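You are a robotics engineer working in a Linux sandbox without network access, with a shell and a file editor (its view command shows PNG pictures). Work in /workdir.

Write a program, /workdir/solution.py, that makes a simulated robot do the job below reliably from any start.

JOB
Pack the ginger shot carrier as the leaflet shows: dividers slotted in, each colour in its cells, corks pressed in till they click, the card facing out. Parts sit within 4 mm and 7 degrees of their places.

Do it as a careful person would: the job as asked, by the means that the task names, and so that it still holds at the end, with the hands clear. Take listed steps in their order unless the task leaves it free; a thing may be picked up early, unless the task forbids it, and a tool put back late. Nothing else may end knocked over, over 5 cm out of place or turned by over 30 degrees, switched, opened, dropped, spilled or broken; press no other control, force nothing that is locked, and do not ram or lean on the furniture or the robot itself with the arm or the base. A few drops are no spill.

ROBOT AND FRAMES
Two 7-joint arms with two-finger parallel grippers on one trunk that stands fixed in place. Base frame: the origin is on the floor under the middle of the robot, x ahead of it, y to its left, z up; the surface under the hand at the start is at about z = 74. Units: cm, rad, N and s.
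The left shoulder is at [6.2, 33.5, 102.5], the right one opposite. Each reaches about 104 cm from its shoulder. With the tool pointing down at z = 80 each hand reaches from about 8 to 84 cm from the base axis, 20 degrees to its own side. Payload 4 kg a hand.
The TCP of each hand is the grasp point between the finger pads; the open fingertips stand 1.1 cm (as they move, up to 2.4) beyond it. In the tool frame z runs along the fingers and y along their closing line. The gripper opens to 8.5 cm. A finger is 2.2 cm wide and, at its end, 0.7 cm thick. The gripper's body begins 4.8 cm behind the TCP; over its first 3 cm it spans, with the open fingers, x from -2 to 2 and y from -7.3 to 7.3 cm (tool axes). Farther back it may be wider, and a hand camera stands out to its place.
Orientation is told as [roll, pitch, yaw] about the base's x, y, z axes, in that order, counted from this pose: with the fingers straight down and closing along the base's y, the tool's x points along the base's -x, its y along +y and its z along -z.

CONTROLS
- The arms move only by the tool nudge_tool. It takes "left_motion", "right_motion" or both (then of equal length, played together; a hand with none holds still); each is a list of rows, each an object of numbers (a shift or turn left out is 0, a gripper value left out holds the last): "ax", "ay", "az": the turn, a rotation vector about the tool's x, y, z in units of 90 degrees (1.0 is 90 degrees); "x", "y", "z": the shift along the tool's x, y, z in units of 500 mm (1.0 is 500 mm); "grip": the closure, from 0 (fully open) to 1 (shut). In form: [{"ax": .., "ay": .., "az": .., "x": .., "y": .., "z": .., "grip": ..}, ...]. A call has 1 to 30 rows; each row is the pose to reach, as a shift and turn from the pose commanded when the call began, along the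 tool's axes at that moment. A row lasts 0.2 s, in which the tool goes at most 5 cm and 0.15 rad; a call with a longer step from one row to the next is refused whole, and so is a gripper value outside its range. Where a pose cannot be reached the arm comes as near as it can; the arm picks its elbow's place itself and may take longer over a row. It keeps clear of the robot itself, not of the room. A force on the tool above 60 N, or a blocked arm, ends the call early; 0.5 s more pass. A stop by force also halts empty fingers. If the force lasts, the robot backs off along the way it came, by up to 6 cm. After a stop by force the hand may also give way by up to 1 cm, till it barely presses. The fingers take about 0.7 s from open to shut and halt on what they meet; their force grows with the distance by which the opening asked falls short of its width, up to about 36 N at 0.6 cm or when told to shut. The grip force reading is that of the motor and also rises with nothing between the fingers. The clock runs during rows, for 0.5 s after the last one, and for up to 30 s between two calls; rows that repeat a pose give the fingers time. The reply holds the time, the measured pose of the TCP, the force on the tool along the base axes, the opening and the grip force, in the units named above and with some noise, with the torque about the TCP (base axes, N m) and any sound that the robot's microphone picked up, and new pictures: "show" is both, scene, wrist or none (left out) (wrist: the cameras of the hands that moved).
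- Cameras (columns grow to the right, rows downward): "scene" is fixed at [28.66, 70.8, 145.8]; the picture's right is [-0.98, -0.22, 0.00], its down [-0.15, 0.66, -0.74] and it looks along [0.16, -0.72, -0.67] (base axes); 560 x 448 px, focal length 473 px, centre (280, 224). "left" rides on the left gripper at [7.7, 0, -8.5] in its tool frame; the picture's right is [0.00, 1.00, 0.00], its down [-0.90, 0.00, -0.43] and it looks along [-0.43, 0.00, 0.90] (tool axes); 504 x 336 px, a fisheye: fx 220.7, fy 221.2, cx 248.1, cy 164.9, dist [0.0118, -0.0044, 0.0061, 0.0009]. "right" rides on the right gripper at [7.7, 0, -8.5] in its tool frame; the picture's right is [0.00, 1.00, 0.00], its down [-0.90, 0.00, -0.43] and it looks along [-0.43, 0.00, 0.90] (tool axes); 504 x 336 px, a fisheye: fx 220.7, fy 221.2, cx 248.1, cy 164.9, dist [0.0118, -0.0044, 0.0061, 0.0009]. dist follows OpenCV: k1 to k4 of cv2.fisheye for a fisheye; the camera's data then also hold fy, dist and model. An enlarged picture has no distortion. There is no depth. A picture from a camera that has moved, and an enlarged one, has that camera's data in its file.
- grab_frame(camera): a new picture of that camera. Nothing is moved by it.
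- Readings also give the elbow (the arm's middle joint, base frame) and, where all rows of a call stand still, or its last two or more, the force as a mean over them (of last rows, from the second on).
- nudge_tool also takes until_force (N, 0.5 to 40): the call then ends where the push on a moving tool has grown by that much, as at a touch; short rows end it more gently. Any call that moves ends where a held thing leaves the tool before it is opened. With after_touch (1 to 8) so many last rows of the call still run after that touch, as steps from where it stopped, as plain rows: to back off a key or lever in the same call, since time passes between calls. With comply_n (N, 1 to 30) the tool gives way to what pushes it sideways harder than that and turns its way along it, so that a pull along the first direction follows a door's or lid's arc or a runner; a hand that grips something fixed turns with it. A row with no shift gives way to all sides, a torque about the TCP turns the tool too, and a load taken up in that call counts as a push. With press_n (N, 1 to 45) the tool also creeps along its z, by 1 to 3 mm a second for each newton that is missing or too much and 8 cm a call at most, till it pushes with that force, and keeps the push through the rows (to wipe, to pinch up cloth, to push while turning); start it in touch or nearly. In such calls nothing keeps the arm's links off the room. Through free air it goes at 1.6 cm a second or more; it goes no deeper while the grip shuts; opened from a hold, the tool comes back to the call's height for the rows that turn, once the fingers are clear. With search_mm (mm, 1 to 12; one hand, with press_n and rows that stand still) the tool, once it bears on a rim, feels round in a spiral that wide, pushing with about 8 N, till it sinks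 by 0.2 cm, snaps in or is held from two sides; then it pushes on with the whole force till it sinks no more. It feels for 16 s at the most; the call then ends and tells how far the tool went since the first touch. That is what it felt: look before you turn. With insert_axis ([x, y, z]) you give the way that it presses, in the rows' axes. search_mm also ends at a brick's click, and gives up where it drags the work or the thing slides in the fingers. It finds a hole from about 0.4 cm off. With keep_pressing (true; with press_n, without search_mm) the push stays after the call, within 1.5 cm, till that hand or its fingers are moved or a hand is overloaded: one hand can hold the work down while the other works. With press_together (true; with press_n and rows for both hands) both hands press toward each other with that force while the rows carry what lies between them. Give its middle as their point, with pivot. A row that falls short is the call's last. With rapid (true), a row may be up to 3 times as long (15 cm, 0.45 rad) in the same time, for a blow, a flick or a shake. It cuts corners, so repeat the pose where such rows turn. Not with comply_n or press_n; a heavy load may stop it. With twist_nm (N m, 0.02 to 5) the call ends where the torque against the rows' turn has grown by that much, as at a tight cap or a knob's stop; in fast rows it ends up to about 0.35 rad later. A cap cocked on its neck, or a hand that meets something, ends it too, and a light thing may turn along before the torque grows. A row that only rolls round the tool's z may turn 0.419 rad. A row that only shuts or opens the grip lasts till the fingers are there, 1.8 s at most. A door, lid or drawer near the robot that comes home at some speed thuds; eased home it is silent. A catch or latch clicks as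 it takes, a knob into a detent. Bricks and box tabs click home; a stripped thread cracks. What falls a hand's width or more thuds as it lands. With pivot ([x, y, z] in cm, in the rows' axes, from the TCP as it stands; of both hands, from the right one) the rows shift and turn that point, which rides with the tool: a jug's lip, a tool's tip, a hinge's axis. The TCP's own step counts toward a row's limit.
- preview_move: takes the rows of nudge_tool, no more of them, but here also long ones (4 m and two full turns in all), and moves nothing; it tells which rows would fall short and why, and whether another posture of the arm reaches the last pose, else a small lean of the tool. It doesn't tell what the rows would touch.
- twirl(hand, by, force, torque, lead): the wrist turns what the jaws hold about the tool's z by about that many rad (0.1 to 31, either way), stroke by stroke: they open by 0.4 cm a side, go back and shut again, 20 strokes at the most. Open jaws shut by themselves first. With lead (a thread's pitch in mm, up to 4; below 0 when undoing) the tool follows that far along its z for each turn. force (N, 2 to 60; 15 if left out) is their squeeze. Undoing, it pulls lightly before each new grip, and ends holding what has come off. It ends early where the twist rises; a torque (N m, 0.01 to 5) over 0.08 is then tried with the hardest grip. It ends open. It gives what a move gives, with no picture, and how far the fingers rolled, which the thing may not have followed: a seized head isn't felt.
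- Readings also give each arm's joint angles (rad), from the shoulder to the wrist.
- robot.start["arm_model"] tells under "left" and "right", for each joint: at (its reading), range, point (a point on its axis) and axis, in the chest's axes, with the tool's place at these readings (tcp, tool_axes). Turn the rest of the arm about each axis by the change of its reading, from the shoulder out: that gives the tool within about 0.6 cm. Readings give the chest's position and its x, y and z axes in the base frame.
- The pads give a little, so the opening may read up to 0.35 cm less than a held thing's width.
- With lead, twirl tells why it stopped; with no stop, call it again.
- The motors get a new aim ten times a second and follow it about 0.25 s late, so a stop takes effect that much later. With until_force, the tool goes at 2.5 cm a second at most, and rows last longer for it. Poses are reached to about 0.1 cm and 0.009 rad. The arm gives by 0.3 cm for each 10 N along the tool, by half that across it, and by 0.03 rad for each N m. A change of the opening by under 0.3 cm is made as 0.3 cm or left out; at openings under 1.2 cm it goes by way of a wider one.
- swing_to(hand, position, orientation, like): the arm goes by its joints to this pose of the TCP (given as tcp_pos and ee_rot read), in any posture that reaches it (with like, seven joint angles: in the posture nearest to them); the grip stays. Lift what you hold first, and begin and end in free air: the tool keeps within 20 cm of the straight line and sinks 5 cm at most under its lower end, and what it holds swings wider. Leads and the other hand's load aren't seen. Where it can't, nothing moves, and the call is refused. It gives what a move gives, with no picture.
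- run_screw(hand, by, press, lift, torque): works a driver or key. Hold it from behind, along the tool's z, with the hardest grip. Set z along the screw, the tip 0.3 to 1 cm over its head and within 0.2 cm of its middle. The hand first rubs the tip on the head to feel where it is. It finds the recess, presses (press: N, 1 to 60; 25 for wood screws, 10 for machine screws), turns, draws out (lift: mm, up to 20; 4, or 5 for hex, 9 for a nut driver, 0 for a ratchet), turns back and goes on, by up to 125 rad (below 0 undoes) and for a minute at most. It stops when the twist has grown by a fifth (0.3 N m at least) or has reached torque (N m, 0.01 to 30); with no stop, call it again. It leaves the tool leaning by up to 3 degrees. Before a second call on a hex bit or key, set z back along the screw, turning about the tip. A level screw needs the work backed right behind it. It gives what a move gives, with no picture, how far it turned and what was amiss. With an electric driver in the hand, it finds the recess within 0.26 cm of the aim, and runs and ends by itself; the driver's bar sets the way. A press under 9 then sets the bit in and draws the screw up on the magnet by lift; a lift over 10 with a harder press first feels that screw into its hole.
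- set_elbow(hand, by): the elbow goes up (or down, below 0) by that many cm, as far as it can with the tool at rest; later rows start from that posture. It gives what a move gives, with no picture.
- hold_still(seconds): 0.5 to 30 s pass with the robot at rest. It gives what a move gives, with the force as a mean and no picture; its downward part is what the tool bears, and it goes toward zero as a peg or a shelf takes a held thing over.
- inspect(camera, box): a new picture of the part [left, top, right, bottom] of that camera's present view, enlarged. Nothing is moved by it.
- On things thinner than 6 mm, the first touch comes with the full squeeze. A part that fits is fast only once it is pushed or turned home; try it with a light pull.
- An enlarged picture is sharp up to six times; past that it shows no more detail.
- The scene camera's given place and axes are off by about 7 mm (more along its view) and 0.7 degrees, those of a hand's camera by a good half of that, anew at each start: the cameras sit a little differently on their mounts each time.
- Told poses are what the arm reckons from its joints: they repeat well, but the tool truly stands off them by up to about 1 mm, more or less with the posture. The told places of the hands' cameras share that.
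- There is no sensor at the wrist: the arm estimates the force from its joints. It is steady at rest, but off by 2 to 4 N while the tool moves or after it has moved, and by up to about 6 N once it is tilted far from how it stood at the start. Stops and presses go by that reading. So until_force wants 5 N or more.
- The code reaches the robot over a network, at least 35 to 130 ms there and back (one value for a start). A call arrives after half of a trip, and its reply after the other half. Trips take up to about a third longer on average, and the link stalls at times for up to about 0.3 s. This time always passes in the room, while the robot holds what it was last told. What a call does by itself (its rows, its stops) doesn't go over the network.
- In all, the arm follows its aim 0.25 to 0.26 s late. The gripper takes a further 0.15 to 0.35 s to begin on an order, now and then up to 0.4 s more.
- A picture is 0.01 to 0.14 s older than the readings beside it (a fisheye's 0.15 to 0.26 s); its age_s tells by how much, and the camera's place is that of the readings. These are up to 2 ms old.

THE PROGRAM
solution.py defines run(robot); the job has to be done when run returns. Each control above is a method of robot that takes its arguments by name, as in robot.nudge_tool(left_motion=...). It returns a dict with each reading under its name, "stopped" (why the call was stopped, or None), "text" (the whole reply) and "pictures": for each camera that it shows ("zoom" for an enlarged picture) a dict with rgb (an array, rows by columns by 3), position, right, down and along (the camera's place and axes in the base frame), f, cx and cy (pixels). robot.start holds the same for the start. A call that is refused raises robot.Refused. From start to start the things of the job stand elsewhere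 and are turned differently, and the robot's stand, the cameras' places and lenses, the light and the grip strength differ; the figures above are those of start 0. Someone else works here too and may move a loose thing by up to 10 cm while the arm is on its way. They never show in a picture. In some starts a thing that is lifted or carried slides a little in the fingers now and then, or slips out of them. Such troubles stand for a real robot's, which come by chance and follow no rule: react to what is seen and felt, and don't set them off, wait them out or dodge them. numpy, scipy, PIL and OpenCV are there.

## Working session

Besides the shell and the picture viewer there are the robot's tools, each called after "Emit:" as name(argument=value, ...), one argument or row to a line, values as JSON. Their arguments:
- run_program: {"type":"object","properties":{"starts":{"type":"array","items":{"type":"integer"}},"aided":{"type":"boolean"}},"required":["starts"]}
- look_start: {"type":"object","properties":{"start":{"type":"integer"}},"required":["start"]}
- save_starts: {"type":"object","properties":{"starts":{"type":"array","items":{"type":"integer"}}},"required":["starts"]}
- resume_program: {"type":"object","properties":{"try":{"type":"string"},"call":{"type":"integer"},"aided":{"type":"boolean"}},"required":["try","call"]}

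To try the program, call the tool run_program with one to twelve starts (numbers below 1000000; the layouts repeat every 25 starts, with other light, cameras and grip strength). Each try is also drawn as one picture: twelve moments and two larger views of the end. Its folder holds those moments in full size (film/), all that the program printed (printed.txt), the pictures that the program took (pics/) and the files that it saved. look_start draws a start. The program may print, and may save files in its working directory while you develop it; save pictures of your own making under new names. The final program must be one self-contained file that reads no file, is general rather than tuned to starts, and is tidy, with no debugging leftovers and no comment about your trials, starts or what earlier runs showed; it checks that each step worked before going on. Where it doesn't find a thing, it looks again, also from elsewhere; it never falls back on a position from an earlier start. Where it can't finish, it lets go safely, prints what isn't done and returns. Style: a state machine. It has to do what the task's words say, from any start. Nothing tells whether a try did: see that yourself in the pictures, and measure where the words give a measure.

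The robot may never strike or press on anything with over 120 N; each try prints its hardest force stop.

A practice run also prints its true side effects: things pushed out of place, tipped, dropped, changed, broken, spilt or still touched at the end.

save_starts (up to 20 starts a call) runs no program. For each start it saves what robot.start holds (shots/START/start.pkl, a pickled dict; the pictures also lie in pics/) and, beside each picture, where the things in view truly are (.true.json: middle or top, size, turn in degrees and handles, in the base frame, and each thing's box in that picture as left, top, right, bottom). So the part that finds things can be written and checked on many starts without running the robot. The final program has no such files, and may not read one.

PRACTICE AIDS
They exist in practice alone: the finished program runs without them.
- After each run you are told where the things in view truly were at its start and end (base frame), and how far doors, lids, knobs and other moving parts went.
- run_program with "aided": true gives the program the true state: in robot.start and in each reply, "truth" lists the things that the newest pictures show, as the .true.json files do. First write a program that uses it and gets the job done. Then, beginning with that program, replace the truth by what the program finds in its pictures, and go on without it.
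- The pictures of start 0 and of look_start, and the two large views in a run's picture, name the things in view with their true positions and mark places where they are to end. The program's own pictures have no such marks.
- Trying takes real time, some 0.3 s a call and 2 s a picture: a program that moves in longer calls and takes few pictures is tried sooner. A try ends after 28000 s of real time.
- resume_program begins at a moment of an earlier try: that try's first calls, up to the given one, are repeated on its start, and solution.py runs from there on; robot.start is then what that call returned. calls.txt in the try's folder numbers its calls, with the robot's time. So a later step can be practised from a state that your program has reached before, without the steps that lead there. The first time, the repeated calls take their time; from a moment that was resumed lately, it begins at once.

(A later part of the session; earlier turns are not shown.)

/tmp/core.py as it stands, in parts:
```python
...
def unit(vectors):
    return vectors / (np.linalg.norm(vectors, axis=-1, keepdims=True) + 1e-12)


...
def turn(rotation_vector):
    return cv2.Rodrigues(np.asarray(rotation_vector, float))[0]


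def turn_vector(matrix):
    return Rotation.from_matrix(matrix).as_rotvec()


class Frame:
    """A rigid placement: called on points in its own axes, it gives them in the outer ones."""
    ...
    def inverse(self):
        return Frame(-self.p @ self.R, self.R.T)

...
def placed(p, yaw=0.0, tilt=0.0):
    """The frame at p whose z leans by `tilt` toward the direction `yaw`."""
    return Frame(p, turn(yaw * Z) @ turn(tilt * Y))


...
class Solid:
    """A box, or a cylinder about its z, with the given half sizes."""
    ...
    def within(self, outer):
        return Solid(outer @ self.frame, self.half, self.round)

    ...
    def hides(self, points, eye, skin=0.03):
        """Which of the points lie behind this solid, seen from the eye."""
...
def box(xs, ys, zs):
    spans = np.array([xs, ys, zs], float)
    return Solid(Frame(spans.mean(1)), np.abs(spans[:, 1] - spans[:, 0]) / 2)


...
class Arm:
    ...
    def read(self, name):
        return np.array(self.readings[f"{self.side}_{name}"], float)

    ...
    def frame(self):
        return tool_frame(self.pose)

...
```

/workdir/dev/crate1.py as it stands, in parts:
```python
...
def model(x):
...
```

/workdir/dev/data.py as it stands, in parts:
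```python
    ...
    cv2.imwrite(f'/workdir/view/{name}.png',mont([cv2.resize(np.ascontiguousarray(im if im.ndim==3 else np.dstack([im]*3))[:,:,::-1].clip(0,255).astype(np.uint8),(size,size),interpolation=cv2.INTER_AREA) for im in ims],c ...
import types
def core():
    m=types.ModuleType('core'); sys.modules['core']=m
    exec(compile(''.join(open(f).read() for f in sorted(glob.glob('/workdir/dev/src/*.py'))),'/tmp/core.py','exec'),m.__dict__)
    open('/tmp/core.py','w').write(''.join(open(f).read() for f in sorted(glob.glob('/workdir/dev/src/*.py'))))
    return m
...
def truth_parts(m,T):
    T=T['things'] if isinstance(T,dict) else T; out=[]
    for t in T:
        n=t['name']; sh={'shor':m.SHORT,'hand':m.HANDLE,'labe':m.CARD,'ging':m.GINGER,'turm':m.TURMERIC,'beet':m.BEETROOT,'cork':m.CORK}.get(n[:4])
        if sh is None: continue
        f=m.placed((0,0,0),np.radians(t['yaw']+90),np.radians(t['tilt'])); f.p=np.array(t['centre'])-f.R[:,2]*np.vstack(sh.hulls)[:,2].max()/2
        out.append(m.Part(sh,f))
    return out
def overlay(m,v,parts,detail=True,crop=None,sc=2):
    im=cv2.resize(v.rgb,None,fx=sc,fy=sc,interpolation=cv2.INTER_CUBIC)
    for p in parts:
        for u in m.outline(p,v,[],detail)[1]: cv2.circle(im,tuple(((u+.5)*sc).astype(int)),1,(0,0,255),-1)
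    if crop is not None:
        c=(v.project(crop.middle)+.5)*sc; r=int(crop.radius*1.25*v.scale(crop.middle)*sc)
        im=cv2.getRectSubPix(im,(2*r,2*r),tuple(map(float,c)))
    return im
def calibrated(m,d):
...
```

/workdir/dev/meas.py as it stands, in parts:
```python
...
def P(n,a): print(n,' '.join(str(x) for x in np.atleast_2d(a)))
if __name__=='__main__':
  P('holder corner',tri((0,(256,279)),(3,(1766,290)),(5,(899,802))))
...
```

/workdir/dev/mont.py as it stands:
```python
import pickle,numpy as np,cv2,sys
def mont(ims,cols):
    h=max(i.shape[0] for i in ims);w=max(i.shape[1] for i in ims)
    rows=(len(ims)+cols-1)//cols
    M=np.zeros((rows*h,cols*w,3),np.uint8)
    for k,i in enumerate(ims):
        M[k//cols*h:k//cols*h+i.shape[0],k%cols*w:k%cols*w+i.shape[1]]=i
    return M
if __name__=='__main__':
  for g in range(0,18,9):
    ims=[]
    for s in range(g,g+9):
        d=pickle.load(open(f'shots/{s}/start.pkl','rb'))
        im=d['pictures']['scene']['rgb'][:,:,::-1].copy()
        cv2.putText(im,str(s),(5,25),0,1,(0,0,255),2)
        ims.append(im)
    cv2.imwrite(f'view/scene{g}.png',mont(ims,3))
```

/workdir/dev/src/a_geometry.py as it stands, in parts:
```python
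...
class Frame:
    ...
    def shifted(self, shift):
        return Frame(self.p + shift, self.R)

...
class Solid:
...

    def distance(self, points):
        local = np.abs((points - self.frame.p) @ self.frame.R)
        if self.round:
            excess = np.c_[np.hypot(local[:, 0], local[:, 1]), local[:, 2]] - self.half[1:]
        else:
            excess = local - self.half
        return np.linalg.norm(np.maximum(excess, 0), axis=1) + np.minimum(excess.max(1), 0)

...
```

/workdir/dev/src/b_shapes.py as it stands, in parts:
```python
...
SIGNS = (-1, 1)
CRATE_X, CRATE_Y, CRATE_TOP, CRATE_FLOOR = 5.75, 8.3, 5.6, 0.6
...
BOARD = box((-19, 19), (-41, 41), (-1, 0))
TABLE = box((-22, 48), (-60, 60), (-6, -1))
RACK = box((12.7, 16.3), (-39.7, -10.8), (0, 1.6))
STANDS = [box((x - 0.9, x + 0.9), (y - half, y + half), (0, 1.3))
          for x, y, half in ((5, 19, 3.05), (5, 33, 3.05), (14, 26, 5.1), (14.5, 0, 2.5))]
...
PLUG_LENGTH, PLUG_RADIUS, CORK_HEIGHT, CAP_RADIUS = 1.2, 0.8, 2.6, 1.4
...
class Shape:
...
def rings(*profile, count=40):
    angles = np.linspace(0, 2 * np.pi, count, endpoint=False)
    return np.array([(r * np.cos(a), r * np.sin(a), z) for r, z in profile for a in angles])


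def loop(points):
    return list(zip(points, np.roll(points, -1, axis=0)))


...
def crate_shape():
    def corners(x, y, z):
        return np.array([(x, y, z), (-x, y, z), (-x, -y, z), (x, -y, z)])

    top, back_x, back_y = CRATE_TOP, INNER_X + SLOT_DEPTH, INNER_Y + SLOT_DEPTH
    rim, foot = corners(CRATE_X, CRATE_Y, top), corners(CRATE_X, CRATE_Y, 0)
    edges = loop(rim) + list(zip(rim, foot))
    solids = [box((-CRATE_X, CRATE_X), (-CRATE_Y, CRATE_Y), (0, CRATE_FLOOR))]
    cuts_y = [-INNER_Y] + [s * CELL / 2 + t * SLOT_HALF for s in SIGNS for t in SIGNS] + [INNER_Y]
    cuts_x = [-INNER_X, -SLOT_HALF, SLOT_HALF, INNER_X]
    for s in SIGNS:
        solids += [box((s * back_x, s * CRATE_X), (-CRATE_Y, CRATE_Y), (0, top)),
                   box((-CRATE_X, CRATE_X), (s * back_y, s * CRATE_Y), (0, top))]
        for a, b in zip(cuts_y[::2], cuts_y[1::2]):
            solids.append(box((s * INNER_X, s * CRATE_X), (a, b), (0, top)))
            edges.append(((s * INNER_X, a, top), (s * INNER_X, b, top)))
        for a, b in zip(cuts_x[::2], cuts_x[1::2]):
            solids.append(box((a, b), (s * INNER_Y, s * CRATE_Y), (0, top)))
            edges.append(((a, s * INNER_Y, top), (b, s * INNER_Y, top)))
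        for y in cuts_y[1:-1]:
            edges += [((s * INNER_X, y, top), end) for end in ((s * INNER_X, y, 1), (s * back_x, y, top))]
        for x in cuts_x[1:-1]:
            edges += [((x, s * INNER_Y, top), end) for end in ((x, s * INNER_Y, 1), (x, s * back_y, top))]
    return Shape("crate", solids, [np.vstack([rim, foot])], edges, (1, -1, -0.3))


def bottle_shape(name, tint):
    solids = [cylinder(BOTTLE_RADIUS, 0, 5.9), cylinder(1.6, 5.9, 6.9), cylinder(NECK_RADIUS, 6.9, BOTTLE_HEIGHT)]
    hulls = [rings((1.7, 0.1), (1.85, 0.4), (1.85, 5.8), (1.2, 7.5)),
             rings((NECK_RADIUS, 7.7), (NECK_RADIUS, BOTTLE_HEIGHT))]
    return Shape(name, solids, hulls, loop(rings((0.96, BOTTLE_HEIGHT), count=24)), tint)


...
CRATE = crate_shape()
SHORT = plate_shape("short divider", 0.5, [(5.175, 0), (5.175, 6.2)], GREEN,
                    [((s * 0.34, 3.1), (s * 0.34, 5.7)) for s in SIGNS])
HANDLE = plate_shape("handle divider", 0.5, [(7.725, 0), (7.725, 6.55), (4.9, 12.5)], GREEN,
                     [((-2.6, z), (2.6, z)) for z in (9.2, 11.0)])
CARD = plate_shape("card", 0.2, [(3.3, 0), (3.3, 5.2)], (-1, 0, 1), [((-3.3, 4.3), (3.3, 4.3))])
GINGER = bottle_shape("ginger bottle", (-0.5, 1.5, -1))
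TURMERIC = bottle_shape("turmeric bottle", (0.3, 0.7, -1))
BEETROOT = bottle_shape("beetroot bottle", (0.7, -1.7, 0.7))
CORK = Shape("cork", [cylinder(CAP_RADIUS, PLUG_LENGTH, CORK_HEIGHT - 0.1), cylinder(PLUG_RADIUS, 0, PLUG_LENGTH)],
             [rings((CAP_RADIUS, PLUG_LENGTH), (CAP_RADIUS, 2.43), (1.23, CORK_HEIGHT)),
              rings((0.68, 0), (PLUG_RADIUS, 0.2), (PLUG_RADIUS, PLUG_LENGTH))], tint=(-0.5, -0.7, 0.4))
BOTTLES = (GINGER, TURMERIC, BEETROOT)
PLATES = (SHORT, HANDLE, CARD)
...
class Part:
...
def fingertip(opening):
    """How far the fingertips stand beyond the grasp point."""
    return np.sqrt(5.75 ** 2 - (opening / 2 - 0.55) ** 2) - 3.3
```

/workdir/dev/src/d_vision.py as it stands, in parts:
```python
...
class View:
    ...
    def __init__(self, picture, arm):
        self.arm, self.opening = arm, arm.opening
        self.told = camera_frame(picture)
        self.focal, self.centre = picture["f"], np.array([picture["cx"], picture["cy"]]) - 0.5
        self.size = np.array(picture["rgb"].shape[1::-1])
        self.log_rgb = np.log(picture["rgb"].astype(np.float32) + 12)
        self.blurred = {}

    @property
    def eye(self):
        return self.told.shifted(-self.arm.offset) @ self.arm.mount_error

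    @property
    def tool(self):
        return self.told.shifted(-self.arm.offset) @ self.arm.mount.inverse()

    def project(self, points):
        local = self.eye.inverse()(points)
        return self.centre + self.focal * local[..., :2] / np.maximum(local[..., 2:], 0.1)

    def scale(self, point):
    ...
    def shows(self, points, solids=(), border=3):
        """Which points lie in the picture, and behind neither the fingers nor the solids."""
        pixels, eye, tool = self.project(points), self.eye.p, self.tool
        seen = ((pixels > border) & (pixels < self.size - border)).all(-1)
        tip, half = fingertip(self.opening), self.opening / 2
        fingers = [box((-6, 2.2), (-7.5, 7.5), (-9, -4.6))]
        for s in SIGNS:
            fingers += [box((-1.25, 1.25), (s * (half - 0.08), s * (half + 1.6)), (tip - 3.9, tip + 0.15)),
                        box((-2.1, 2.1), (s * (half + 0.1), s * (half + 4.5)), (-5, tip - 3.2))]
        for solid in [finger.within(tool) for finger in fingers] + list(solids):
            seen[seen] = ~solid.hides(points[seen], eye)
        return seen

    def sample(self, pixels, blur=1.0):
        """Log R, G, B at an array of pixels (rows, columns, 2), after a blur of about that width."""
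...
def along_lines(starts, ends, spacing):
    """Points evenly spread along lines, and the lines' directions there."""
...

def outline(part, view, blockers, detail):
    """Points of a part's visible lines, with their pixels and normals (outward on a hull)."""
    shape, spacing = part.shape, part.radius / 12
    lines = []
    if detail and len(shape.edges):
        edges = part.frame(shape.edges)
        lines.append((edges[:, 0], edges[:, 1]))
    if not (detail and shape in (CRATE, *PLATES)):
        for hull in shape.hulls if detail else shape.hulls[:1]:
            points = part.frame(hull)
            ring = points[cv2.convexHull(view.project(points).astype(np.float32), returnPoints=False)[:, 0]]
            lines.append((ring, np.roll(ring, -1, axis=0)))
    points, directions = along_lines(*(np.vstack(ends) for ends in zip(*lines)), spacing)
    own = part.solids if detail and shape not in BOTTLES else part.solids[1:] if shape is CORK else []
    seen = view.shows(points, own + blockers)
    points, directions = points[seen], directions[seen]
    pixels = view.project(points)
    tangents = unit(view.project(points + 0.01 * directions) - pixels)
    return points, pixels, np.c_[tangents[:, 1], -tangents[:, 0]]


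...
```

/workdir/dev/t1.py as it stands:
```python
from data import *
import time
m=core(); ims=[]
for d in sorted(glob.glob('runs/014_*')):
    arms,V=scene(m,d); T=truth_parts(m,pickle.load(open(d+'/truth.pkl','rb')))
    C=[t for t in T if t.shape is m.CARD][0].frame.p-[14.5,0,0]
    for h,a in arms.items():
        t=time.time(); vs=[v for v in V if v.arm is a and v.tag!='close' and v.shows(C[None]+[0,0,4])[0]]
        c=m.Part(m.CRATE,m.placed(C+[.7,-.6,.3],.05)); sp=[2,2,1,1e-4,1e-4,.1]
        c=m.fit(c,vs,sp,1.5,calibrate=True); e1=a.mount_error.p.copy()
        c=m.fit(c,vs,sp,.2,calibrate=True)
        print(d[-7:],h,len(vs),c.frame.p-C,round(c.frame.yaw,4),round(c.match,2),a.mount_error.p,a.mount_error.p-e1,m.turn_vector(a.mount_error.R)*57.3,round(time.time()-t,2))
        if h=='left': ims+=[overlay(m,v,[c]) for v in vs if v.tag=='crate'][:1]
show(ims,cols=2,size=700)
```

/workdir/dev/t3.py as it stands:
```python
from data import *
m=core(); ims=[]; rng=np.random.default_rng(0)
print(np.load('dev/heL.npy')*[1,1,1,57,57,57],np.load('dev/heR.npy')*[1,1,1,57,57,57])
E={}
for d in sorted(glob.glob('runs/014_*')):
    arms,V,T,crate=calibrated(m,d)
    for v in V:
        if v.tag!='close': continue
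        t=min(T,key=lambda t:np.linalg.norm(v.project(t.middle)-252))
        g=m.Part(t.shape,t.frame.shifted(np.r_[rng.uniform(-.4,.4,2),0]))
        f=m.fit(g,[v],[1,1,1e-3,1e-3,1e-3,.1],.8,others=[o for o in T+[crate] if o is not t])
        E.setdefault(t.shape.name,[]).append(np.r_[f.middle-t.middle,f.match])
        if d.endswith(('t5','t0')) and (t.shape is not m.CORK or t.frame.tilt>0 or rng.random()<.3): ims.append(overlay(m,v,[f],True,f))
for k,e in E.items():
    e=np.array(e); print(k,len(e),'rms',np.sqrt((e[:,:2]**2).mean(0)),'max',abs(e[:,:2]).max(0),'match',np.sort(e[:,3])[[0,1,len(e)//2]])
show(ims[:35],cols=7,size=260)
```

View /workdir/view/a.png

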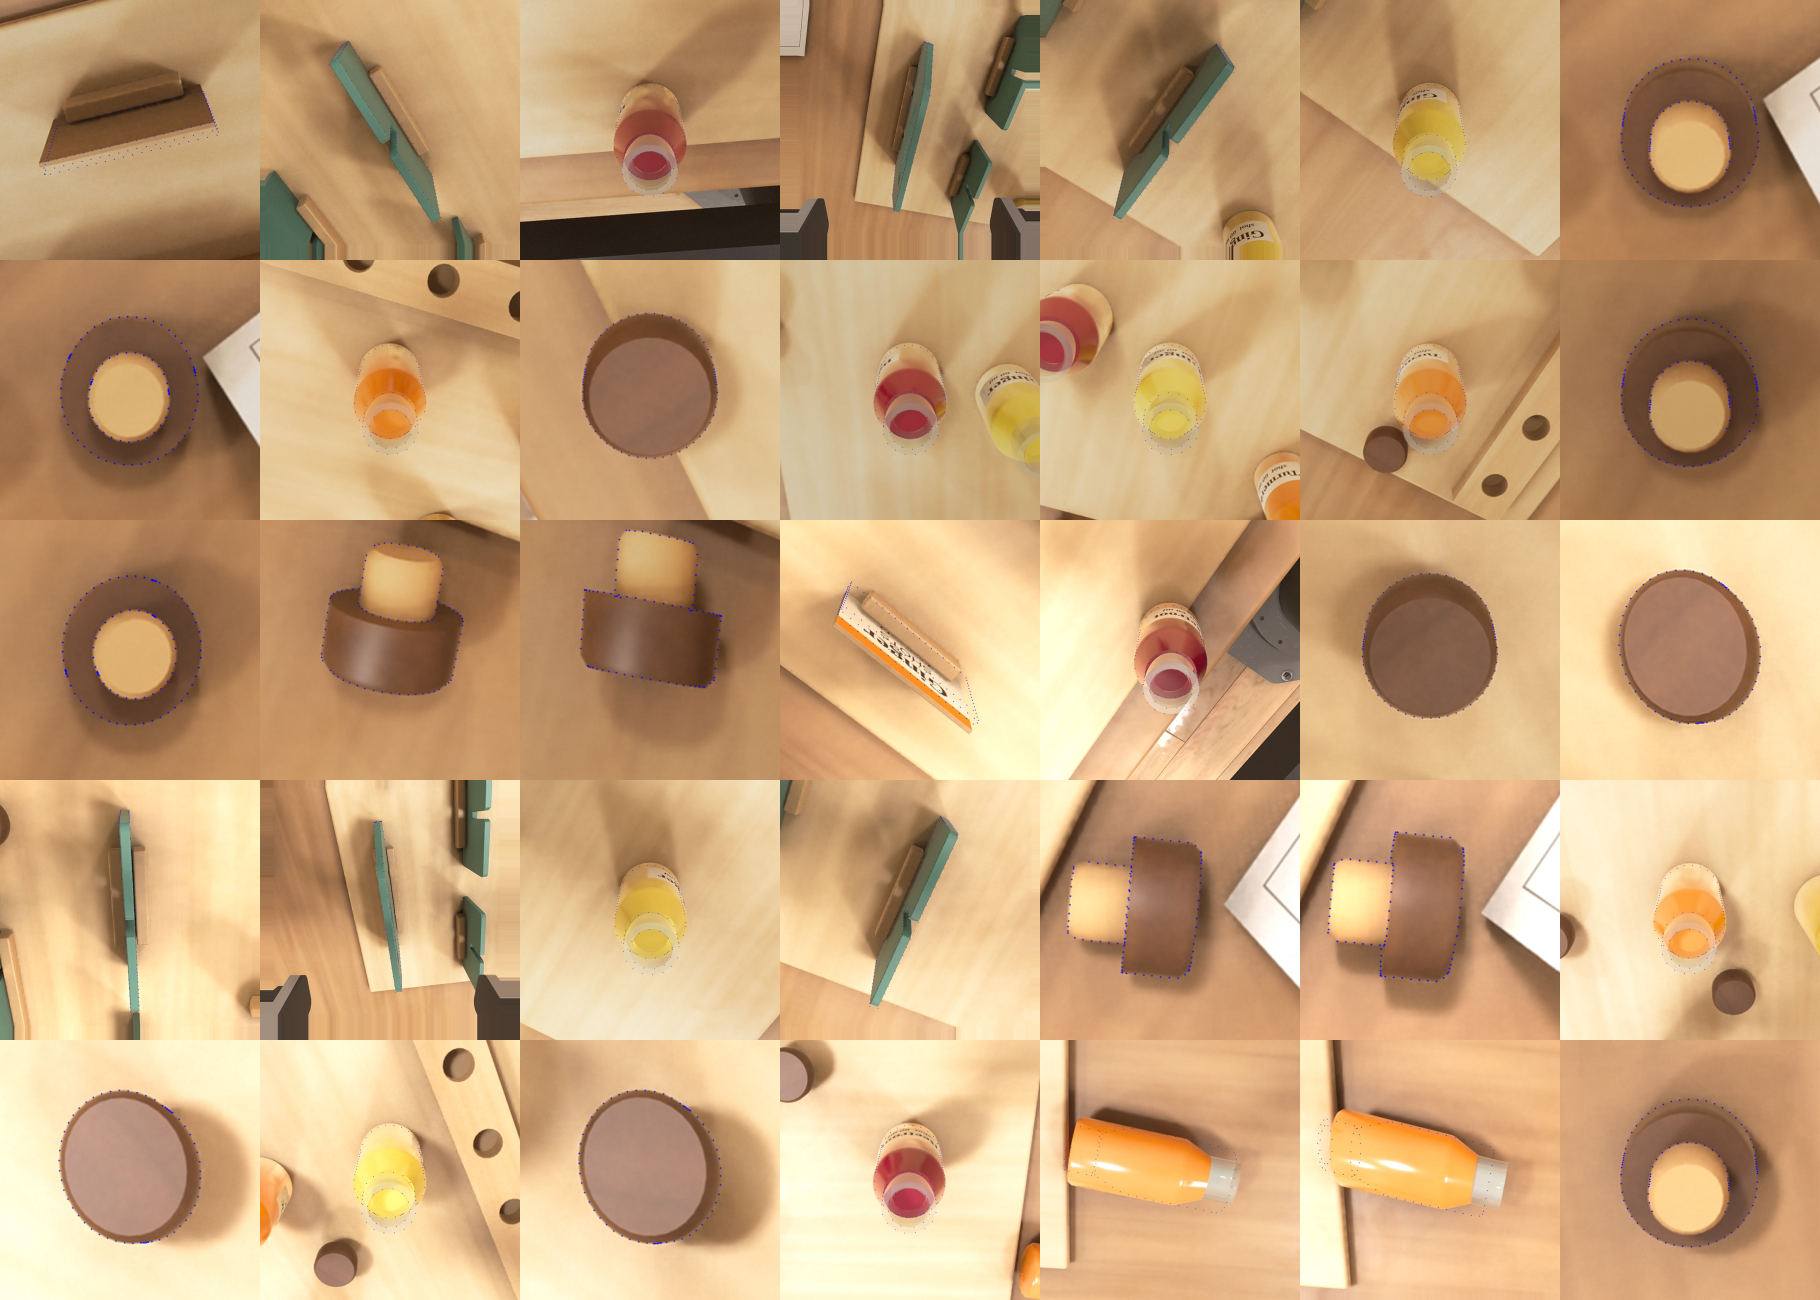

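```bash
cd /workdir; python3 - <<'E'
s=open('dev/src/d_vision.py').read()
a=s.index('def outline(')
s=s[:a]+'''def outline(part, view, blockers):
    """A part's visible lines as points, pixels, normals and whether its tint lies inside them."""
    shape, spacing = part.shape, part.radius / 12
    lines = []
    for hull in shape.hulls:
        points = part.frame(hull)
        ring = points[cv2.convexHull(view.project(points).astype(np.float32), returnPoints=False)[:, 0]]
        lines.append(along_lines(ring, np.roll(ring, -1, axis=0), spacing))
    if len(shape.edges):
        lines.append(along_lines(*part.frame(shape.edges).swapaxes(0, 1), spacing))
    points, directions = map(np.vstack, zip(*lines))
    tinted = (np.arange(len(points)) < len(lines[0][0])) & any(shape.tint)
    seen = view.shows(points, blockers + ([] if shape in BOTTLES else part.solids))
    points, directions = points[seen], directions[seen]
    pixels = view.project(points)
    tangents = unit(view.project(points + 0.01 * directions) - pixels)
    return points, pixels, np.c_[tangents[:, 1], -tangents[:, 0]], tinted[seen]


def find_edges(view, pixels, normals, tints, reach, blur):
    """Along each normal, how far off its edge lies (pixels) and how strong it is.

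    The outline is first slid as a whole, by up to `reach`, onto the best fitting edges.
    Where a point has a tint, edges with that tint on their inner side count more.
    """
    step = blur * 0.75
    count = int(1.4 * reach / step) + 4
    offsets = step * np.arange(-count, count + 1)
    lines = pixels[:, None] + offsets[:, None] * normals[:, None]
    aside = 2 * blur * normals[:, None, ::-1] * (1, -1)
    profile = sum(view.sample(lines + k * aside, blur) for k in (-1, 0, 1)) / 3
    rise = profile[:, :-4] - profile[:, 4:]
    slope = np.maximum(np.linalg.norm(rise, axis=2) + 0.8 * np.einsum("pkc,pc->pk", rise, tints), 0)
    offsets, rows = offsets[2:-2], np.arange(len(pixels))

    grid = np.linspace(-1, 1, 17)
    slides = reach * np.array([(a, b) for a in grid for b in grid if a * a + b * b <= 1])
    table = ndimage.maximum_filter1d(slope / (slope + 0.15), 1 + 2 * int(reach / 12 / step + 0.5), axis=1)
    columns = np.rint((normals @ slides.T - offsets[0]) / step).astype(int)
    scores = table[rows[:, None], columns].mean(0) * (1 - 0.1 * (slides ** 2).sum(1) / reach ** 2)
    expected = normals @ slides[np.argmax(scores)]

    inner = slope[:, 1:-1]
    peaks = (inner >= slope[:, :-2]) & (inner > slope[:, 2:])
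    nearness = np.exp(-((offsets[1:-1] - expected[:, None]) / max(reach / 2.5, 2 * blur)) ** 2)
    best = np.argmax(peaks * inner / (inner + 0.1) * nearness, axis=1) + 1
    before, peak, after = (slope[rows, best + k] for k in (-1, 0, 1))
    vertex = np.clip((after - before) / (2 * peak - before - after + 1e-9) / 2, -0.5, 0.5)
    return offsets[best] + step * vertex, peak * peaks[rows, best - 1]


def fit(part, views, spread, reach=0.5, others=(), axes=np.eye(3), calibrate=False, finest=0.1):
    """The part moved onto the edges that the views show, and how well it then matches.

    `spread` is how far its guess may be off: three shifts and three turns about its middle,
    along `axes`. The search for edges narrows from `reach` to `finest`. With `calibrate`
    the mounting of the views' camera is fitted too.
    """
    part, tint = replace(part), unit(np.array(part.shape.tint))
    stiffness = 1 / np.r_[spread, np.repeat([0.5, 0.01] if calibrate else [1e-6, 1e-6], 3)] ** 2
    blockers = [[solid for other in others if in_the_way(other, part, view) for solid in other.solids]
                for view in views]
    total = np.zeros(12)
    for reach in [*np.geomspace(reach, finest, 2 + int(2 * np.log(reach / finest))), finest]:
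        slopes, gaps, weights, widths = [np.zeros((0, 12))], [[]], [[]], [[]]
        for view, solids in zip(views, blockers):
            points, pixels, normals, tinted = outline(part, view, solids)
            if len(points) < 3:
                continue
            eye, scale = view.eye, view.scale(part.middle)
            width, blur = max(reach * scale, 2.5), max(0.8, scale / 50)
            gap, contrast = find_edges(view, pixels, normals, np.outer(tinted, tint), width, blur)
            local = eye.inverse()(points)
            pull = np.c_[normals, -(normals * local[:, :2]).sum(1) / local[:, 2]] * view.focal / local[:, 2:]
            push = pull @ eye.R.T
            slopes.append(np.c_[push @ axes, np.cross(points - part.middle, push) @ axes,
                                -pull, -np.cross(local, pull)])
            gaps.append(gap)
            weights.append(np.clip(contrast / 0.05 - 0.3, 0, 1))
            widths.append(np.full(len(gap), width / 4))
        slopes, gaps, weights, widths = map(np.concatenate, (slopes, gaps, weights, widths))
        change = np.zeros(12)
        for softness in (4, 2, 1.5, 1.5):
            misses = (gaps - slopes @ change) / widths
            trust = weights / (1 + (misses / softness) ** 2) ** 2 / widths ** 2 / 4
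            change = np.linalg.solve(slopes.T * trust @ slopes + np.diag(stiffness),
                                     slopes.T * trust @ gaps - stiffness * total)
        total += change
        middle, spin = part.middle, turn(axes @ change[3:6])
        part.frame = Frame(middle + axes @ change[:3] + spin @ (part.frame.p - middle), spin @ part.frame.R)
        part.match = float((weights / (1 + (misses / 1.5) ** 4)).sum() / (len(weights) + 5))
        if calibrate:
            arm = views[0].arm
            arm.mount_error = arm.mount_error @ Frame(change[6:9], turn(change[9:]))
    return part


def in_the_way(other, part, view):
    """Whether another part may hide some of this one in a view."""
    ray, to_other = view.eye.p - part.middle, other.middle - part.middle
    nearest = ray * np.clip(to_other @ ray / (ray @ ray), 0, 1)
    return np.linalg.norm(to_other - nearest) < other.radius + part.radius


def scan(views, spots, inner, outer, tint, known=(), blur=0.3):
    """For each spot and pair of offsets, how much more tint the views show at the inner one.

    Known parts and the fingers are left out. Gives the mean over the views and their number.
    """
    total, count = np.zeros((2, len(spots), len(outer)))
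    for view in views:
        near = np.flatnonzero((np.abs(view.project(spots) / view.size - 0.5) < 0.55 + np.abs(outer).max() / 30).all(1))
        if not len(near):
            continue
        image = view.tint_image(tint, known, blur * view.scale(spots[near].mean(0)))
        for some in np.array_split(near, 1 + len(near) // 20000):
            inside, outside = (cv2.remap(image, view.project(spots[some, None] + offsets).astype(np.float32), None,
                                         cv2.INTER_NEAREST, borderValue=np.nan) for offsets in (inner, outer))
            contrast = np.clip(inside - outside, -0.3, 0.5)
            total[some] += np.nan_to_num(contrast)
            count[some] += np.isfinite(contrast)
    return total / (count + 0.5), count


def ground_grid(xs, ys, step):
    return np.array([(x, y, 0) for x in np.arange(*xs, step) for y in np.arange(*ys, step)])


def peaks(spots, scores, least, apart):
    """The best spots, from the highest score down to `least`, at least `apart` from each other."""
    scores = scores.copy()
    while scores.max(initial=-np.inf) > least:
        best = np.argmax(scores)
        yield best
        scores[np.linalg.norm((spots - spots[best])[:, :2], axis=1) < apart] = -np.inf

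'''
s=s.replace('''        tip, half = fingertip(self.opening), self.opening / 2
        fingers = [box((-6, 2.2), (-7.5, 7.5), (-9, -4.6))]
        for s in SIGNS:
            fingers += [box((-1.25, 1.25), (s * (half - 0.08), s * (half + 1.6)), (tip - 3.9, tip + 0.15)),
                        box((-2.1, 2.1), (s * (half + 0.1), s * (half + 4.5)), (-5, tip - 3.2))]
        for solid in [finger.within(tool) for finger in fingers] + list(solids):
            seen[seen] = ~solid.hides(points[seen], eye)
        return seen
''','''        for solid in [finger.within(tool) for finger in self.fingers] + list(solids):
            seen[seen] = ~solid.hides(points[seen], eye)
        return seen

    def tint_image(self, tint, known, blur):
        """How much of a tint each pixel has; NaN on the fingers and the known parts."""
        image = cv2.GaussianBlur(self.log_rgb @ unit(np.float32(tint)), (0, 0), min(blur, 10))
        corners = np.array(list(itertools.product(SIGNS, repeat=3)))
        hulls = [finger.within(self.tool).frame(corners * finger.half) for finger in self.fingers[1:]]
        for points in hulls + [part.frame(hull) for part in known for hull in part.shape.hulls]:
            if self.eye.inverse()(points)[:, 2].min() > 0.5:
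                cv2.fillConvexPoly(image, cv2.convexHull(self.project(points).astype(np.int32)), np.nan)
        return image
''').replace('''        self.arm, self.opening = arm, arm.opening
''','''        self.arm = arm
''').replace('''        self.blurred = {}
''','''        self.blurred = {}
        tip, half = fingertip(arm.opening), arm.opening / 2
        self.fingers = [box((-6, 2.2), (-7.5, 7.5), (-9, -4.6))]
        for s in SIGNS:
            self.fingers += [box((-1.25, 1.25), (s * (half - 0.08), s * (half + 1.6)), (tip - 3.9, tip + 0.15)),
                             box((-2.1, 2.1), (s * (half + 0.1), s * (half + 4.5)), (-5, tip - 3.2))]
''')
open('dev/src/d_vision.py','w').write(s)
s=open('dev/src/b_shapes.py').read()
s=s.replace("edges, (1, -1, -0.3))","edges)").replace("(3.3, 5.2)], (-1, 0, 1), [((-3.3, 4.3), (3.3, 4.3))])","(3.3, 5.2)], (0, 0, 0))")
s=s.replace("    edges = loop(rim) + list(zip(rim, foot))","    edges = loop(rim)")
s=s.replace('''BOTTLES = (''','''LEAFLET_LEAN = np.array([np.sin(0.52), 0, np.cos(0.52)])
LEAFLET_CORNERS = np.array([s * 21 * Y + k * 29.7 * LEAFLET_LEAN for s in SIGNS for k in (0, 1)])
LEAFLET = Shape("leaflet", [Solid(placed(14.85 * LEAFLET_LEAN + 0.2 * X, tilt=0.52), np.array([0.3, 21, 14.85])),
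                            box((3, 19), (-21, 21), (0, 5)), box((8, 19), (-21, 21), (0, 14))],
                [LEAFLET_CORNERS], tint=(-0.5, 0, 1))
BOTTLES = (''')
open('dev/src/b_shapes.py','w').write(s)
s=open('dev/data.py').read()
s=s.replace("m.outline(p,v,[],detail)","m.outline(p,v,[])")
s=s.replace("f=m.placed((0,0,0),np.radians(t['yaw']+90),","f=m.placed((0,0,0),np.radians(t['yaw']+90+(180 if FLIP and sh in m.BOTTLES else 0)),").replace("import types","import types\nFLIP=False")
open('dev/data.py','w').write(s)
E
cat > dev/t4.py <<'E'
from data import *
import time
m=core(); ims=[]
for d in sorted(glob.glob('runs/014_*')):
    arms,V,T,crate=calibrated(m,d); C=crate.frame.p; vs=[v for v in V if v.tag=='survey']
    t=time.time()
    # leaflet
    G=m.ground_grid((16,42),(-25,25),1)+C-[0,0,1]; best=[]
    up=m.LEAFLET_LEAN
    inn=[y*m.Y+.8*up for y in np.linspace(-19,19,7)]+[s*20*m.Y+k*up for s in(-1,1) for k in(2,5,9)]
    out=[y*m.Y-1.2*m.X for y in np.linspace(-19,19,7)]+[s*22.3*m.Y+k*up for s in(-1,1) for k in(2,5,9)]
    for yaw in np.arange(-.4,.41,.05):
        R=m.turn(yaw*m.Z); sc=m.scan(vs,G,np.array(inn)@R.T,np.array(out)@R.T,m.LEAFLET.tint)[0].clip(-1,.25).mean(1); best.append((sc.max(),yaw,G[sc.argmax()]))
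    s,yaw,p=max(best,key=lambda b:b[0]); L=m.fit(m.Part(m.LEAFLET,m.placed(p,yaw)),vs,[2,2,.3,.001,.05,.1],1.5,finest=.2)
    print(d,'leaf',round(s,2),p-C,round(yaw,2),L.frame.p-C,m.turn_vector(L.frame.R),L.match,time.time()-t)
    known=[crate,L]+[t for t in T if t.shape in m.PLATES]
    G=m.ground_grid((-22,36),(-60,60),.5)+C; sh=(116,240)
    for tint,z,r,kn in ((m.TURMERIC.tint,6,3.2,known),(m.TURMERIC.tint,1.5,3.2,known),(m.BEETROOT.tint,6,3.2,known),(m.CORK.tint,1,2.4,known+[t for t in T if t.shape in m.BOTTLES])):
        t=time.time()
        ring=m.rings((r,z),count=8); sc,n=m.scan(vs,G,np.array([[0,0,z]]),ring,tint,kn,.5); sc=np.sort(sc,1)[:,2]
        o=[]
        for i in list(m.peaks(G,sc,.03,2.5))[:10]:
            q=min(T,key=lambda t:np.linalg.norm((t.middle-G[i])[:2])); e=np.linalg.norm((q.middle-G[i])[:2])
            o.append(f"{sc[i]:.2f}:"+(f"{q.shape.name[:2]}{e:.1f}" if e<3 else '-'))
        print('  ',' '.join(o),round(time.time()-t,1))
        ims.append(np.clip(sc.reshape(sh)*600,0,255)[::-1,::-1])
cv2.imwrite('view/a.png',mont([cv2.resize(np.dstack([i]*3).astype(np.uint8),None,fx=1.6,fy=1.6) for i in ims],4))
E
python3 dev/t4.py; python3 dev/t1.py | cut -c1-60;  python3 dev/t3.py
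```

```text
runs/014_start0 leaf 0.25 [26.  2. -1.] -0.1 [25.22   1.585 -0.637] [-0.     0.009 -0.072] 0.8377145815879864 0.9443879127502441
   0.41:tu0.5 0.39:tu0.8 0.35:gi0.9 0.31:gi1.2 0.28:- 0.21:- 0.17:tu1.7 0.17:be1.3 0.15:gi1.4 0.13:- 0.3
   0.39:tu0.7 0.35:tu1.3 0.30:- 0.24:gi1.2 0.21:gi0.4 0.16:tu1.6 0.14:tu2.8 0.13:- 0.13:be0.9 0.12:co2.1 0.3
   0.34:be1.4 0.27:be0.5 0.18:be1.2 0.13:be2.8 0.12:- 0.11:- 0.08:- 0.08:- 0.08:be2.1 0.07:- 0.3
   0.40:ca0.5 0.40:co0.6 0.39:- 0.38:- 0.37:- 0.37:- 0.36:- 0.34:- 0.33:- 0.33:- 0.3
runs/014_start16 leaf 0.25 [29.  1. -1.] -0.0 [28.265  0.666 -0.509] [-0.     0.     0.023] 0.9653959904852863 0.9306201934814453
   0.40:tu0.8 0.39:tu0.9 0.32:- 0.31:gi1.1 0.28:gi0.9 0.21:tu1.6 0.20:- 0.18:- 0.15:gi1.7 0.13:gi1.8 0.2
   0.38:tu0.4 0.32:tu0.2 0.30:tu2.4 0.25:gi1.0 0.25:tu2.8 0.25:gi1.1 0.24:- 0.16:- 0.15:tu2.4 0.15:- 0.3
   0.38:be1.1 0.35:be1.0 0.16:be1.5 0.14:be1.5 0.14:- 0.11:- 0.11:- 0.08:co2.1 0.07:- 0.07:co2.5 0.2
   0.43:co0.7 0.41:co0.5 0.40:- 0.40:ca1.6 0.40:ca1.1 0.40:co1.2 0.39:- 0.37:- 0.36:co0.7 0.34:co0.6 0.3
runs/014_start19 leaf 0.25 [26. -3. -1.] -0.2 [25.442 -2.314 -0.589] [-0.001  0.016 -0.185] 0.8917525258327788 0.9005234241485596
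   0.43:tu0.5 0.39:gi0.9 0.36:gi0.7 0.33:- 0.25:- 0.24:gi1.7 0.22:- 0.19:- 0.13:gi2.1 0.13:tu2.0 0.2
   0.44:- 0.43:tu0.9 0.37:tu0.9 0.34:gi0.3 0.32:- 0.32:tu2.8 0.29:- 0.25:gi0.7 0.24:gi2.2 0.20:- 0.2
   0.35:be0.8 0.31:be1.4 0.27:be1.2 0.23:- 0.18:- 0.17:be1.7 0.11:- 0.11:- 0.11:- 0.10:- 0.2
   0.43:co0.5 0.43:ca2.1 0.41:- 0.41:- 0.40:- 0.40:ca0.7 0.39:co0.4 0.39:co0.9 0.38:co0.5 0.38:- 0.3
runs/014_start5 leaf 0.25 [26.  2. -1.] -0.15 [25.234  1.588 -0.577] [-0.     0.005 -0.124] 0.9527137154575237 0.8617982864379883
   0.40:tu1.3 0.32:gi1.6 0.30:tu1.5 0.28:- 0.28:- 0.27:gi0.8 0.26:- 0.24:gi1.4 0.23:- 0.18:- 0.2
   0.41:tu0.4 0.34:- 0.31:gi0.6 0.27:gi0.8 0.23:tu1.2 0.20:gi1.9 0.20:- 0.15:- 0.15:- 0.15:tu2.4 0.2
   0.40:be0.3 0.30:be1.3 0.22:- 0.12:be1.6 0.12:be2.8 0.10:- 0.10:be1.6 0.09:sh1.6 0.09:- 0.09:- 0.2
   0.43:- 0.40:co0.5 0.40:- 0.39:- 0.38:co0.5 0.37:co0.7 0.33:ca1.8 0.31:- 0.30:ca1.8 0.29:co0.6 0.3
_start0 left 7 [-0.08   0.015  0.045] 0.0053 0.84 [ 0.1   -0
_start0 right 6 [-0.009  0.029 -0.129] -0.0004 0.84 [-0.116 
start16 left 6 [-0.034  0.086 -0.034] -0.0005 0.87 [-0.031 -
start16 right 7 [-0.034 -0.043 -0.077] 0.001 0.86 [-0.302  0
start19 left 5 [-0.12   0.05  -0.073] 0.0028 0.87 [ 0.134 -0
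start19 right 7 [-0.043  0.048 -0.122] -0.0001 0.88 [-0.071 
_start5 left 6 [0.119 0.015 0.004] -0.0026 0.89 [-0.209 -0.1
_start5 right 9 [ 0.002 -0.006 -0.094] 0.002 0.86 [ 0.297  0
[ 0.144 -0.439 -0.186 -0.03  -0.075  0.413] [-0.145 -0.03  -0.386  0.343  0.096 -0.021]
card 4 rms [0.044 0.045] max [0.072 0.065] match [0.654 0.791 0.803]
short divider 8 rms [0.032 0.016] max [0.047 0.034] match [0.708 0.71  0.828]
beetroot bottle 8 rms [0.038 0.052] max [0.06  0.084] match [0.465 0.499 0.539]
handle divider 4 rms [0.019 0.046] max [0.027 0.071] match [0.525 0.751 0.837]
ginger bottle 8 rms [0.023 0.036] max [0.04  0.071] match [0.461 0.508 0.539]
cork 48 rms [0.028 0.031] max [0.093 0.132] match [0.8   0.811 0.893]
turmeric bottle 10 rms [0.177 0.141] max [0.545 0.306] match [0.304 0.306 0.485]
```

```bash
cd /workdir/dev/src
cat > e_scene.py <<'E'

# ---------------------------------------------------------------------------- scene

STOCK = {SHORT: 2, HANDLE: 1, CARD: 1, GINGER: 2, TURMERIC: 2, BEETROOT: 2, CORK: 6}
SURE = {SHORT: 0.5, HANDLE: 0.45, CARD: 0.45, GINGER: 0.35, TURMERIC: 0.35, BEETROOT: 0.35, CORK: 0.55}
CORK_ON_RIMS = 1.06                                # a cork's tilt on the rims of its cap and plug
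FLAT = [1, 1, 0.1, 1e-3, 1e-3, 0.1]                # spreads for `fit`: a part on a known level
FREE = [1, 1, 0.3, 0.1, 0.1, 0.3]                  # a part that may lean


def find_crate(views, table_height):
    """The crate: a reddish block on the pale board, borne out by its edges."""
    spots = ground_grid((28, 72), (-30, 30), 1.0) + (table_height + 1) * Z
    sides = np.array([(a, b, 0) for a in (-1, 0, 1) for b in (-1, 0, 1) if a or b])
    inner, outer = sides * (CRATE_X - 1.5, CRATE_Y - 1.5, 0) + 3 * Z, sides * (CRATE_X + 3, CRATE_Y + 3, 0) + 3 * Z
    guesses = []
    for yaw in np.linspace(-0.6, 0.6, 13):
        spin = turn(yaw * Z)
        scores = scan(views, spots, inner @ spin.T, outer @ spin.T, (1, -1, -0.3))[0].clip(max=0.25).mean(1)
        guesses += [(scores[i], spots[i], yaw) for i in itertools.islice(peaks(spots, scores, 0.03, 3), 2)]
    guesses.sort(key=lambda guess: -guess[0])
    fits = [fit(Part(CRATE, placed(spot, yaw)), views, [2, 2, 1, 1e-4, 1e-4, 0.2], 2.0, finest=0.4)
            for _, spot, yaw in guesses[:8]]
    return max((part for part in fits if part.match > 0.5), key=lambda part: part.match, default=None)


def colour_of(bottle, views):
    """Which drink a bottle holds, by the hue of its most colourful spots."""
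    points = bottle.frame(rings((0.6, 5.0), (0.6, 6.0), (0.6, 7.0), count=6))
    samples = np.vstack([view.sample(view.project(points)[None], 1.5)[0][view.shows(points)] for view in views])
    samples = samples[np.argsort(np.ptp(samples, axis=1))[len(samples) // 2:]]
    red, green, blue = np.exp(samples.T)
    hue = np.degrees(np.median(np.arctan2(np.sqrt(3) * (green - blue), 2 * red - green - blue)))
    bottle.hue = hue
    return GINGER if hue > 44 else TURMERIC if hue > 12 else BEETROOT


class Scene:
    """What is known of the bench: the kit, the leaflet, and the loose and the packed parts."""

    def __init__(self, crate):
        self.crate, self.leaflet = crate, None
        self.loose, self.packed = [], []

    def parts(self, without=None):
        """Everything that may hide something from a camera."""
        parts = [self.crate, self.leaflet, Part(FITTINGS, self.crate.frame), *self.loose, *self.packed]
        return [part for part in parts if part not in (None, without)]

    def solids(self, without=None):
        """Everything that a hand must keep off, with the wall and what lies past the table's ends."""
        room = [TABLE, BOARD, RACK, box((48, 60), (-120, 120), (-1, 150))]
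        room += [box((-22, 48), (s * 64, s * 120), (-1, 26)) for s in SIGNS]
        return ([solid.within(self.crate.frame) for solid in room]
                + [solid for part in self.parts(without) for solid in part.solids])

    def ground(self, points):
        """The height of the table or the board under the points."""
        local = self.crate.frame.inverse()(points)
        return self.crate.frame.p[2] - (np.abs(local[..., :2]) > BOARD.half[:2]).any(-1)

    def missing(self, shape):
        return STOCK[shape] - sum(part.shape is shape for part in self.loose + self.packed)

    def views_of(self, part, views, count=4):
        """The views that show most of a part, largest first."""
        points = part.frame(part.shape.hulls[0][::3])
        others = [other for other in self.parts(part) if other.shape in (LEAFLET, HANDLE)]
        shares = [view.shows(points, [s for other in others for s in other.solids]).mean() for view in views]
        rated = [(share * view.scale(part.middle), view) for share, view in zip(shares, views) if share > 0.5]
        return [view for _, view in sorted(rated, key=lambda pair: -pair[0])[:count]]

    def refit(self, part, views, spread=FLAT, reach=0.7, **options):
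        return fit(part, views, spread, reach, self.parts(part), **options)

    def find_leaflet(self, views):
        """The leaflet: a white sheet that leans back from the table."""
        spots = self.crate.frame(ground_grid((16, 42), (-30, 30), 1.0) - Z)
        across, up = np.linspace(-19, 19, 7)[:, None] * Y, np.array([2, 5, 9])[:, None] * LEAFLET_LEAN
        inner = np.vstack([across + 0.8 * LEAFLET_LEAN, up + 20 * Y, up - 20 * Y])
        outer = np.vstack([across - 1.2 * X, up + 22.3 * Y, up - 22.3 * Y])
        guesses = []
        for yaw in self.crate.frame.yaw + np.linspace(-0.5, 0.5, 17):
            spin = turn(yaw * Z)
            scores = scan(views, spots, inner @ spin.T, outer @ spin.T, LEAFLET.tint)[0].clip(max=0.25).mean(1)
            guesses.append((scores.max(), Part(LEAFLET, placed(spots[scores.argmax()] + 0.4 * Z, yaw))))
        found = fit(max(guesses, key=lambda guess: guess[0])[1], views, [2, 2, 0.3, 1e-3, 0.05, 0.1], 1.5, finest=0.2)
        self.leaflet = found if found.match > 0.5 else self.leaflet

    def take_stock(self, views):
        """Bring the loose parts up to date: drop those that have gone, find those that are missing."""
        for part in list(self.loose):
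            near = self.views_of(part, views)
            if len(near) > 1:
                found = self.refit(part, near)
                part.frame, part.match = found.frame, found.match
                if found.match < SURE[part.shape]:
                    self.loose.remove(part)
        self.find_plates(views)
        self.find_round(views, TURMERIC, (GINGER, TURMERIC), (6.0, 2.0), (0.5, 3.2))
        self.find_round(views, BEETROOT, (BEETROOT,), (6.0, 2.0), (0.5, 3.2))
        self.find_round(views, CORK, (CORK,), (1.9, 1.1), (1.0, 2.2))

    def is_free(self, part):
        return all(np.linalg.norm(part.middle - other.middle) > 2.2 for other in self.loose + self.packed)

    def find_plates(self, views):
        """Look in each stand for the dividers and the card."""
        for stand in STANDS:
            foot = self.crate.frame @ Frame(stand.frame.p * (1, 1, 0))
            guesses = [Part(shape, foot) for shape in PLATES if self.missing(shape) > 0]
            fits = [self.refit(guess, near, reach=0.5) for guess in guesses
                    if self.is_free(guess) and (near := self.views_of(guess, views))]
            best = max(fits, key=lambda part: part.match, default=None)
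            if best and best.match > SURE[best.shape]:
                self.loose.append(best)

    def find_round(self, views, model, kinds, heights, radii):
        """Find missing bottles or corks: blobs of the model's tint that its outline fits."""
        if not any(self.missing(kind) > 0 for kind in kinds):
            return
        spots = self.crate.frame(ground_grid((-22, 38), (-60, 60), 0.5))
        spots[:, 2] = self.ground(spots)
        scores = np.max([np.sort(scan(views, spots, *(rings((radius, height), count=8) for radius in radii),
                                      model.tint, self.parts())[0], axis=1)[:, 2] for height in heights], axis=0)
        blobs = [spots[i] for i in itertools.islice(peaks(spots, scores, 0.05, 2.0), 30)]
        self.blobs = blobs
        for lying in (False, True):
            for spot in blobs:
                if not any(self.missing(kind) > 0 for kind in kinds):
                    return
                part = self.identify(model, spot, views, lying)
                if part and part.shape in kinds and self.missing(part.shape) > 0:
                    self.loose.append(part)

    def identify(self, model, spot, views, lying):
        """The bottle or cork that stands, or else lies, at a spot, if the views bear one out."""
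        upright = resting(model, spot)
        views = self.views_of(upright, views)
        if len(views) < 2 or not self.is_free(upright):
            return None
        guesses = [upright]
        if model is CORK:
            guesses.append(resting(model, spot, tilt=np.pi))
            if RACK.within(self.crate.frame).distance(spot[None])[0] < 0.1:
                guesses.append(resting(model, spot + (2 * RACK.half[2] - PLUG_LENGTH) * Z))
        if lying:
            guesses += [resting(model, spot, yaw, tilt) for yaw in np.linspace(0, 2 * np.pi, 12, endpoint=False)
                        for tilt in ((np.pi / 2, CORK_ON_RIMS) if model is CORK else (np.pi / 2,))]
        reach = 0.9 if model is CORK else 2.0
        fits = [self.refit(guess, views[:3], [1, 1, 0.1, 1e-3, 1e-3, 0.3], reach, finest=0.3) for guess in guesses]
        fits.sort(key=lambda part: -part.match)
        best = max((self.refit(part, views, FREE, 0.4) for part in fits[:3]), key=lambda part: part.match)
        self.tried = getattr(self, "tried", []) + [(best, lying)]
        if best.match < SURE[model] + (0 if lying else 0.15) or not self.is_free(best):
            return None
        if min(best.frame.tilt, np.pi - best.frame.tilt) < 0.12:
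            level = placed(best.frame.p, tilt=np.pi * round(best.frame.tilt / np.pi))
            best = self.refit(replace(best, frame=level), views, [1, 1, 0.3, 1e-3, 1e-3, 1e-3], 0.2)
        best.shape = CORK if model is CORK else colour_of(best, views)
        return best


def resting(shape, spot, yaw=0.0, tilt=0.0, turned=None):
    """A part with its middle over a spot and its lowest point on it."""
    part = Part(shape, placed((0, 0, 0), yaw, tilt) if turned is None else Frame(R=turned))
    lowest = part.frame(np.vstack(shape.hulls))[:, 2].min()
    part.frame = part.frame.shifted(spot - np.r_[part.middle[:2], lowest])
    return part

E
python3 - <<'E'
s=open('b_shapes.py').read()
s=s.replace('''BOTTLES = (''','''FITTINGS = Shape("stands", STANDS, [stand.corners for stand in STANDS])
BOTTLES = (''').replace("rings((1.7, 0.1), (1.85, 0.4)","rings((1.7, 0), (1.85, 0.3)")
open('b_shapes.py','w').write(s)
s=open('a_geometry.py').read()
s=s.replace('''    def distance(self, points):''','''    @property
    def corners(self):
        return self.frame(np.array(list(itertools.product((-1, 1), repeat=3))) * self.half)

    def distance(self, points):''')
open('a_geometry.py','w').write(s)
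s=open('d_vision.py').read()
s=s.replace('''        corners = np.array(list(itertools.product(SIGNS, repeat=3)))
        hulls = [finger.within(self.tool).frame(corners * finger.half) for finger in self.fingers[1:]]''','''        hulls = [self.tool(finger.corners) for finger in self.fingers[1:]]''')
s=s.replace('''    """Whether another part may hide some of this one in a view."""
''','''    """Whether another part may hide some of this one in a view."""
    if other.shape is FITTINGS:
        return part.shape in PLATES
''')
open('d_vision.py','w').write(s)
E
cd /workdir; cat > dev/t5.py <<'E'
from data import *
import time
m=core()
def report(sc,T):
    o=[]
    for t in T:
        f=min(sc.loose,key=lambda p:np.linalg.norm(p.middle-t.middle)); e=np.linalg.norm(f.middle-t.middle); ang=np.degrees(np.arccos(np.clip(f.frame.R[:,2]@t.frame.R[:,2],-1,1)))
        bad=e>.25 or f.shape is not t.shape or ang>8
        o.append(('\033[0m' if 0 else '')+f"{t.shape.name[:2]}{f.match:.2f}"+(f"h{f.hue:.0f}" if hasattr(f,'hue') else '')+(f"T{np.degrees(t.frame.tilt):.0f}" if t.frame.tilt>.01 else '')+(f"!![{f.shape.name[:2]} e{e:.2f} a{ang:.0f} @{t.middle[:2].round()}]" if bad else ''))
    fp=[f"{p.shape.name[:2]}{p.match:.2f}" for p,l in getattr(sc,'tried',[]) if min(np.linalg.norm(p.middle-t.middle) for t in T)>2]
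    return ' '.join(o)+' | false: '+' '.join(sorted(fp,key=lambda s:-float(s[2:]))[:4])
if __name__=='__main__':
  for d in sorted(sum([glob.glob(a) for a in sys.argv[1:]],[])):
    arms,V,T,crate=calibrated(m,d); vs=[v for v in V if v.tag=='survey']
    t=time.time(); sc=m.Scene(crate); sc.find_leaflet(vs); sc.take_stock(vs)
    print(d[5:],f'{time.time()-t:.0f}s',report(sc,T))
E
python3 dev/t5.py 'runs/014_*'
```

```text
014_start0 4s sh0.66 sh0.84 ha0.69 gi0.68h47 gi0.60h47 tu0.64h30 tu0.58h30 be0.61h1 be0.60h10 ca0.62 co0.91 co0.83 co0.95T180 co0.86 co0.64T90!![co e0.47 a90 @[ 37. -43.]] co0.73T180 | false: co0.50 co0.41 co0.40
014_start16 4s sh0.89 sh0.82 ha0.85 gi0.71h48 gi0.76h47 tu0.64h30 tu0.67h29 be0.54h1 be0.65h-3 ca0.61 co0.89 co0.87 co0.91 co0.90 co0.91 co0.94T180!![co e0.63 a180 @[ 68. -35.]] | false: 
014_start19 14s sh0.84 sh0.86 ha0.84 gi0.66h44!![tu e0.15 a0 @[27. -5.]] gi0.65h-3!![be e15.27 a0 @[28. 26.]] tu0.96T90!![co e9.40 a90 @[ 51. -57.]] tu0.67h31 be0.65h-3 be0.65h2 ca0.67 co0.96 co0.96 co0.95 co0.96 co0.96 co0.96 | false: tu0.71 tu0.70 tu0.70 tu0.70
014_start5 7s sh0.88 sh0.77 ha0.81 gi0.70h50 gi0.61h48 tu0.44h37T90!![tu e2.78 a90 @[ 37. -51.]] tu0.61h32 be0.58h1 be0.62h-6 ca0.60 co0.91 co0.91 co0.87 co0.93T180 co0.94 co0.82T90 | false: co0.59 tu0.54 co0.51 tu0.48
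```

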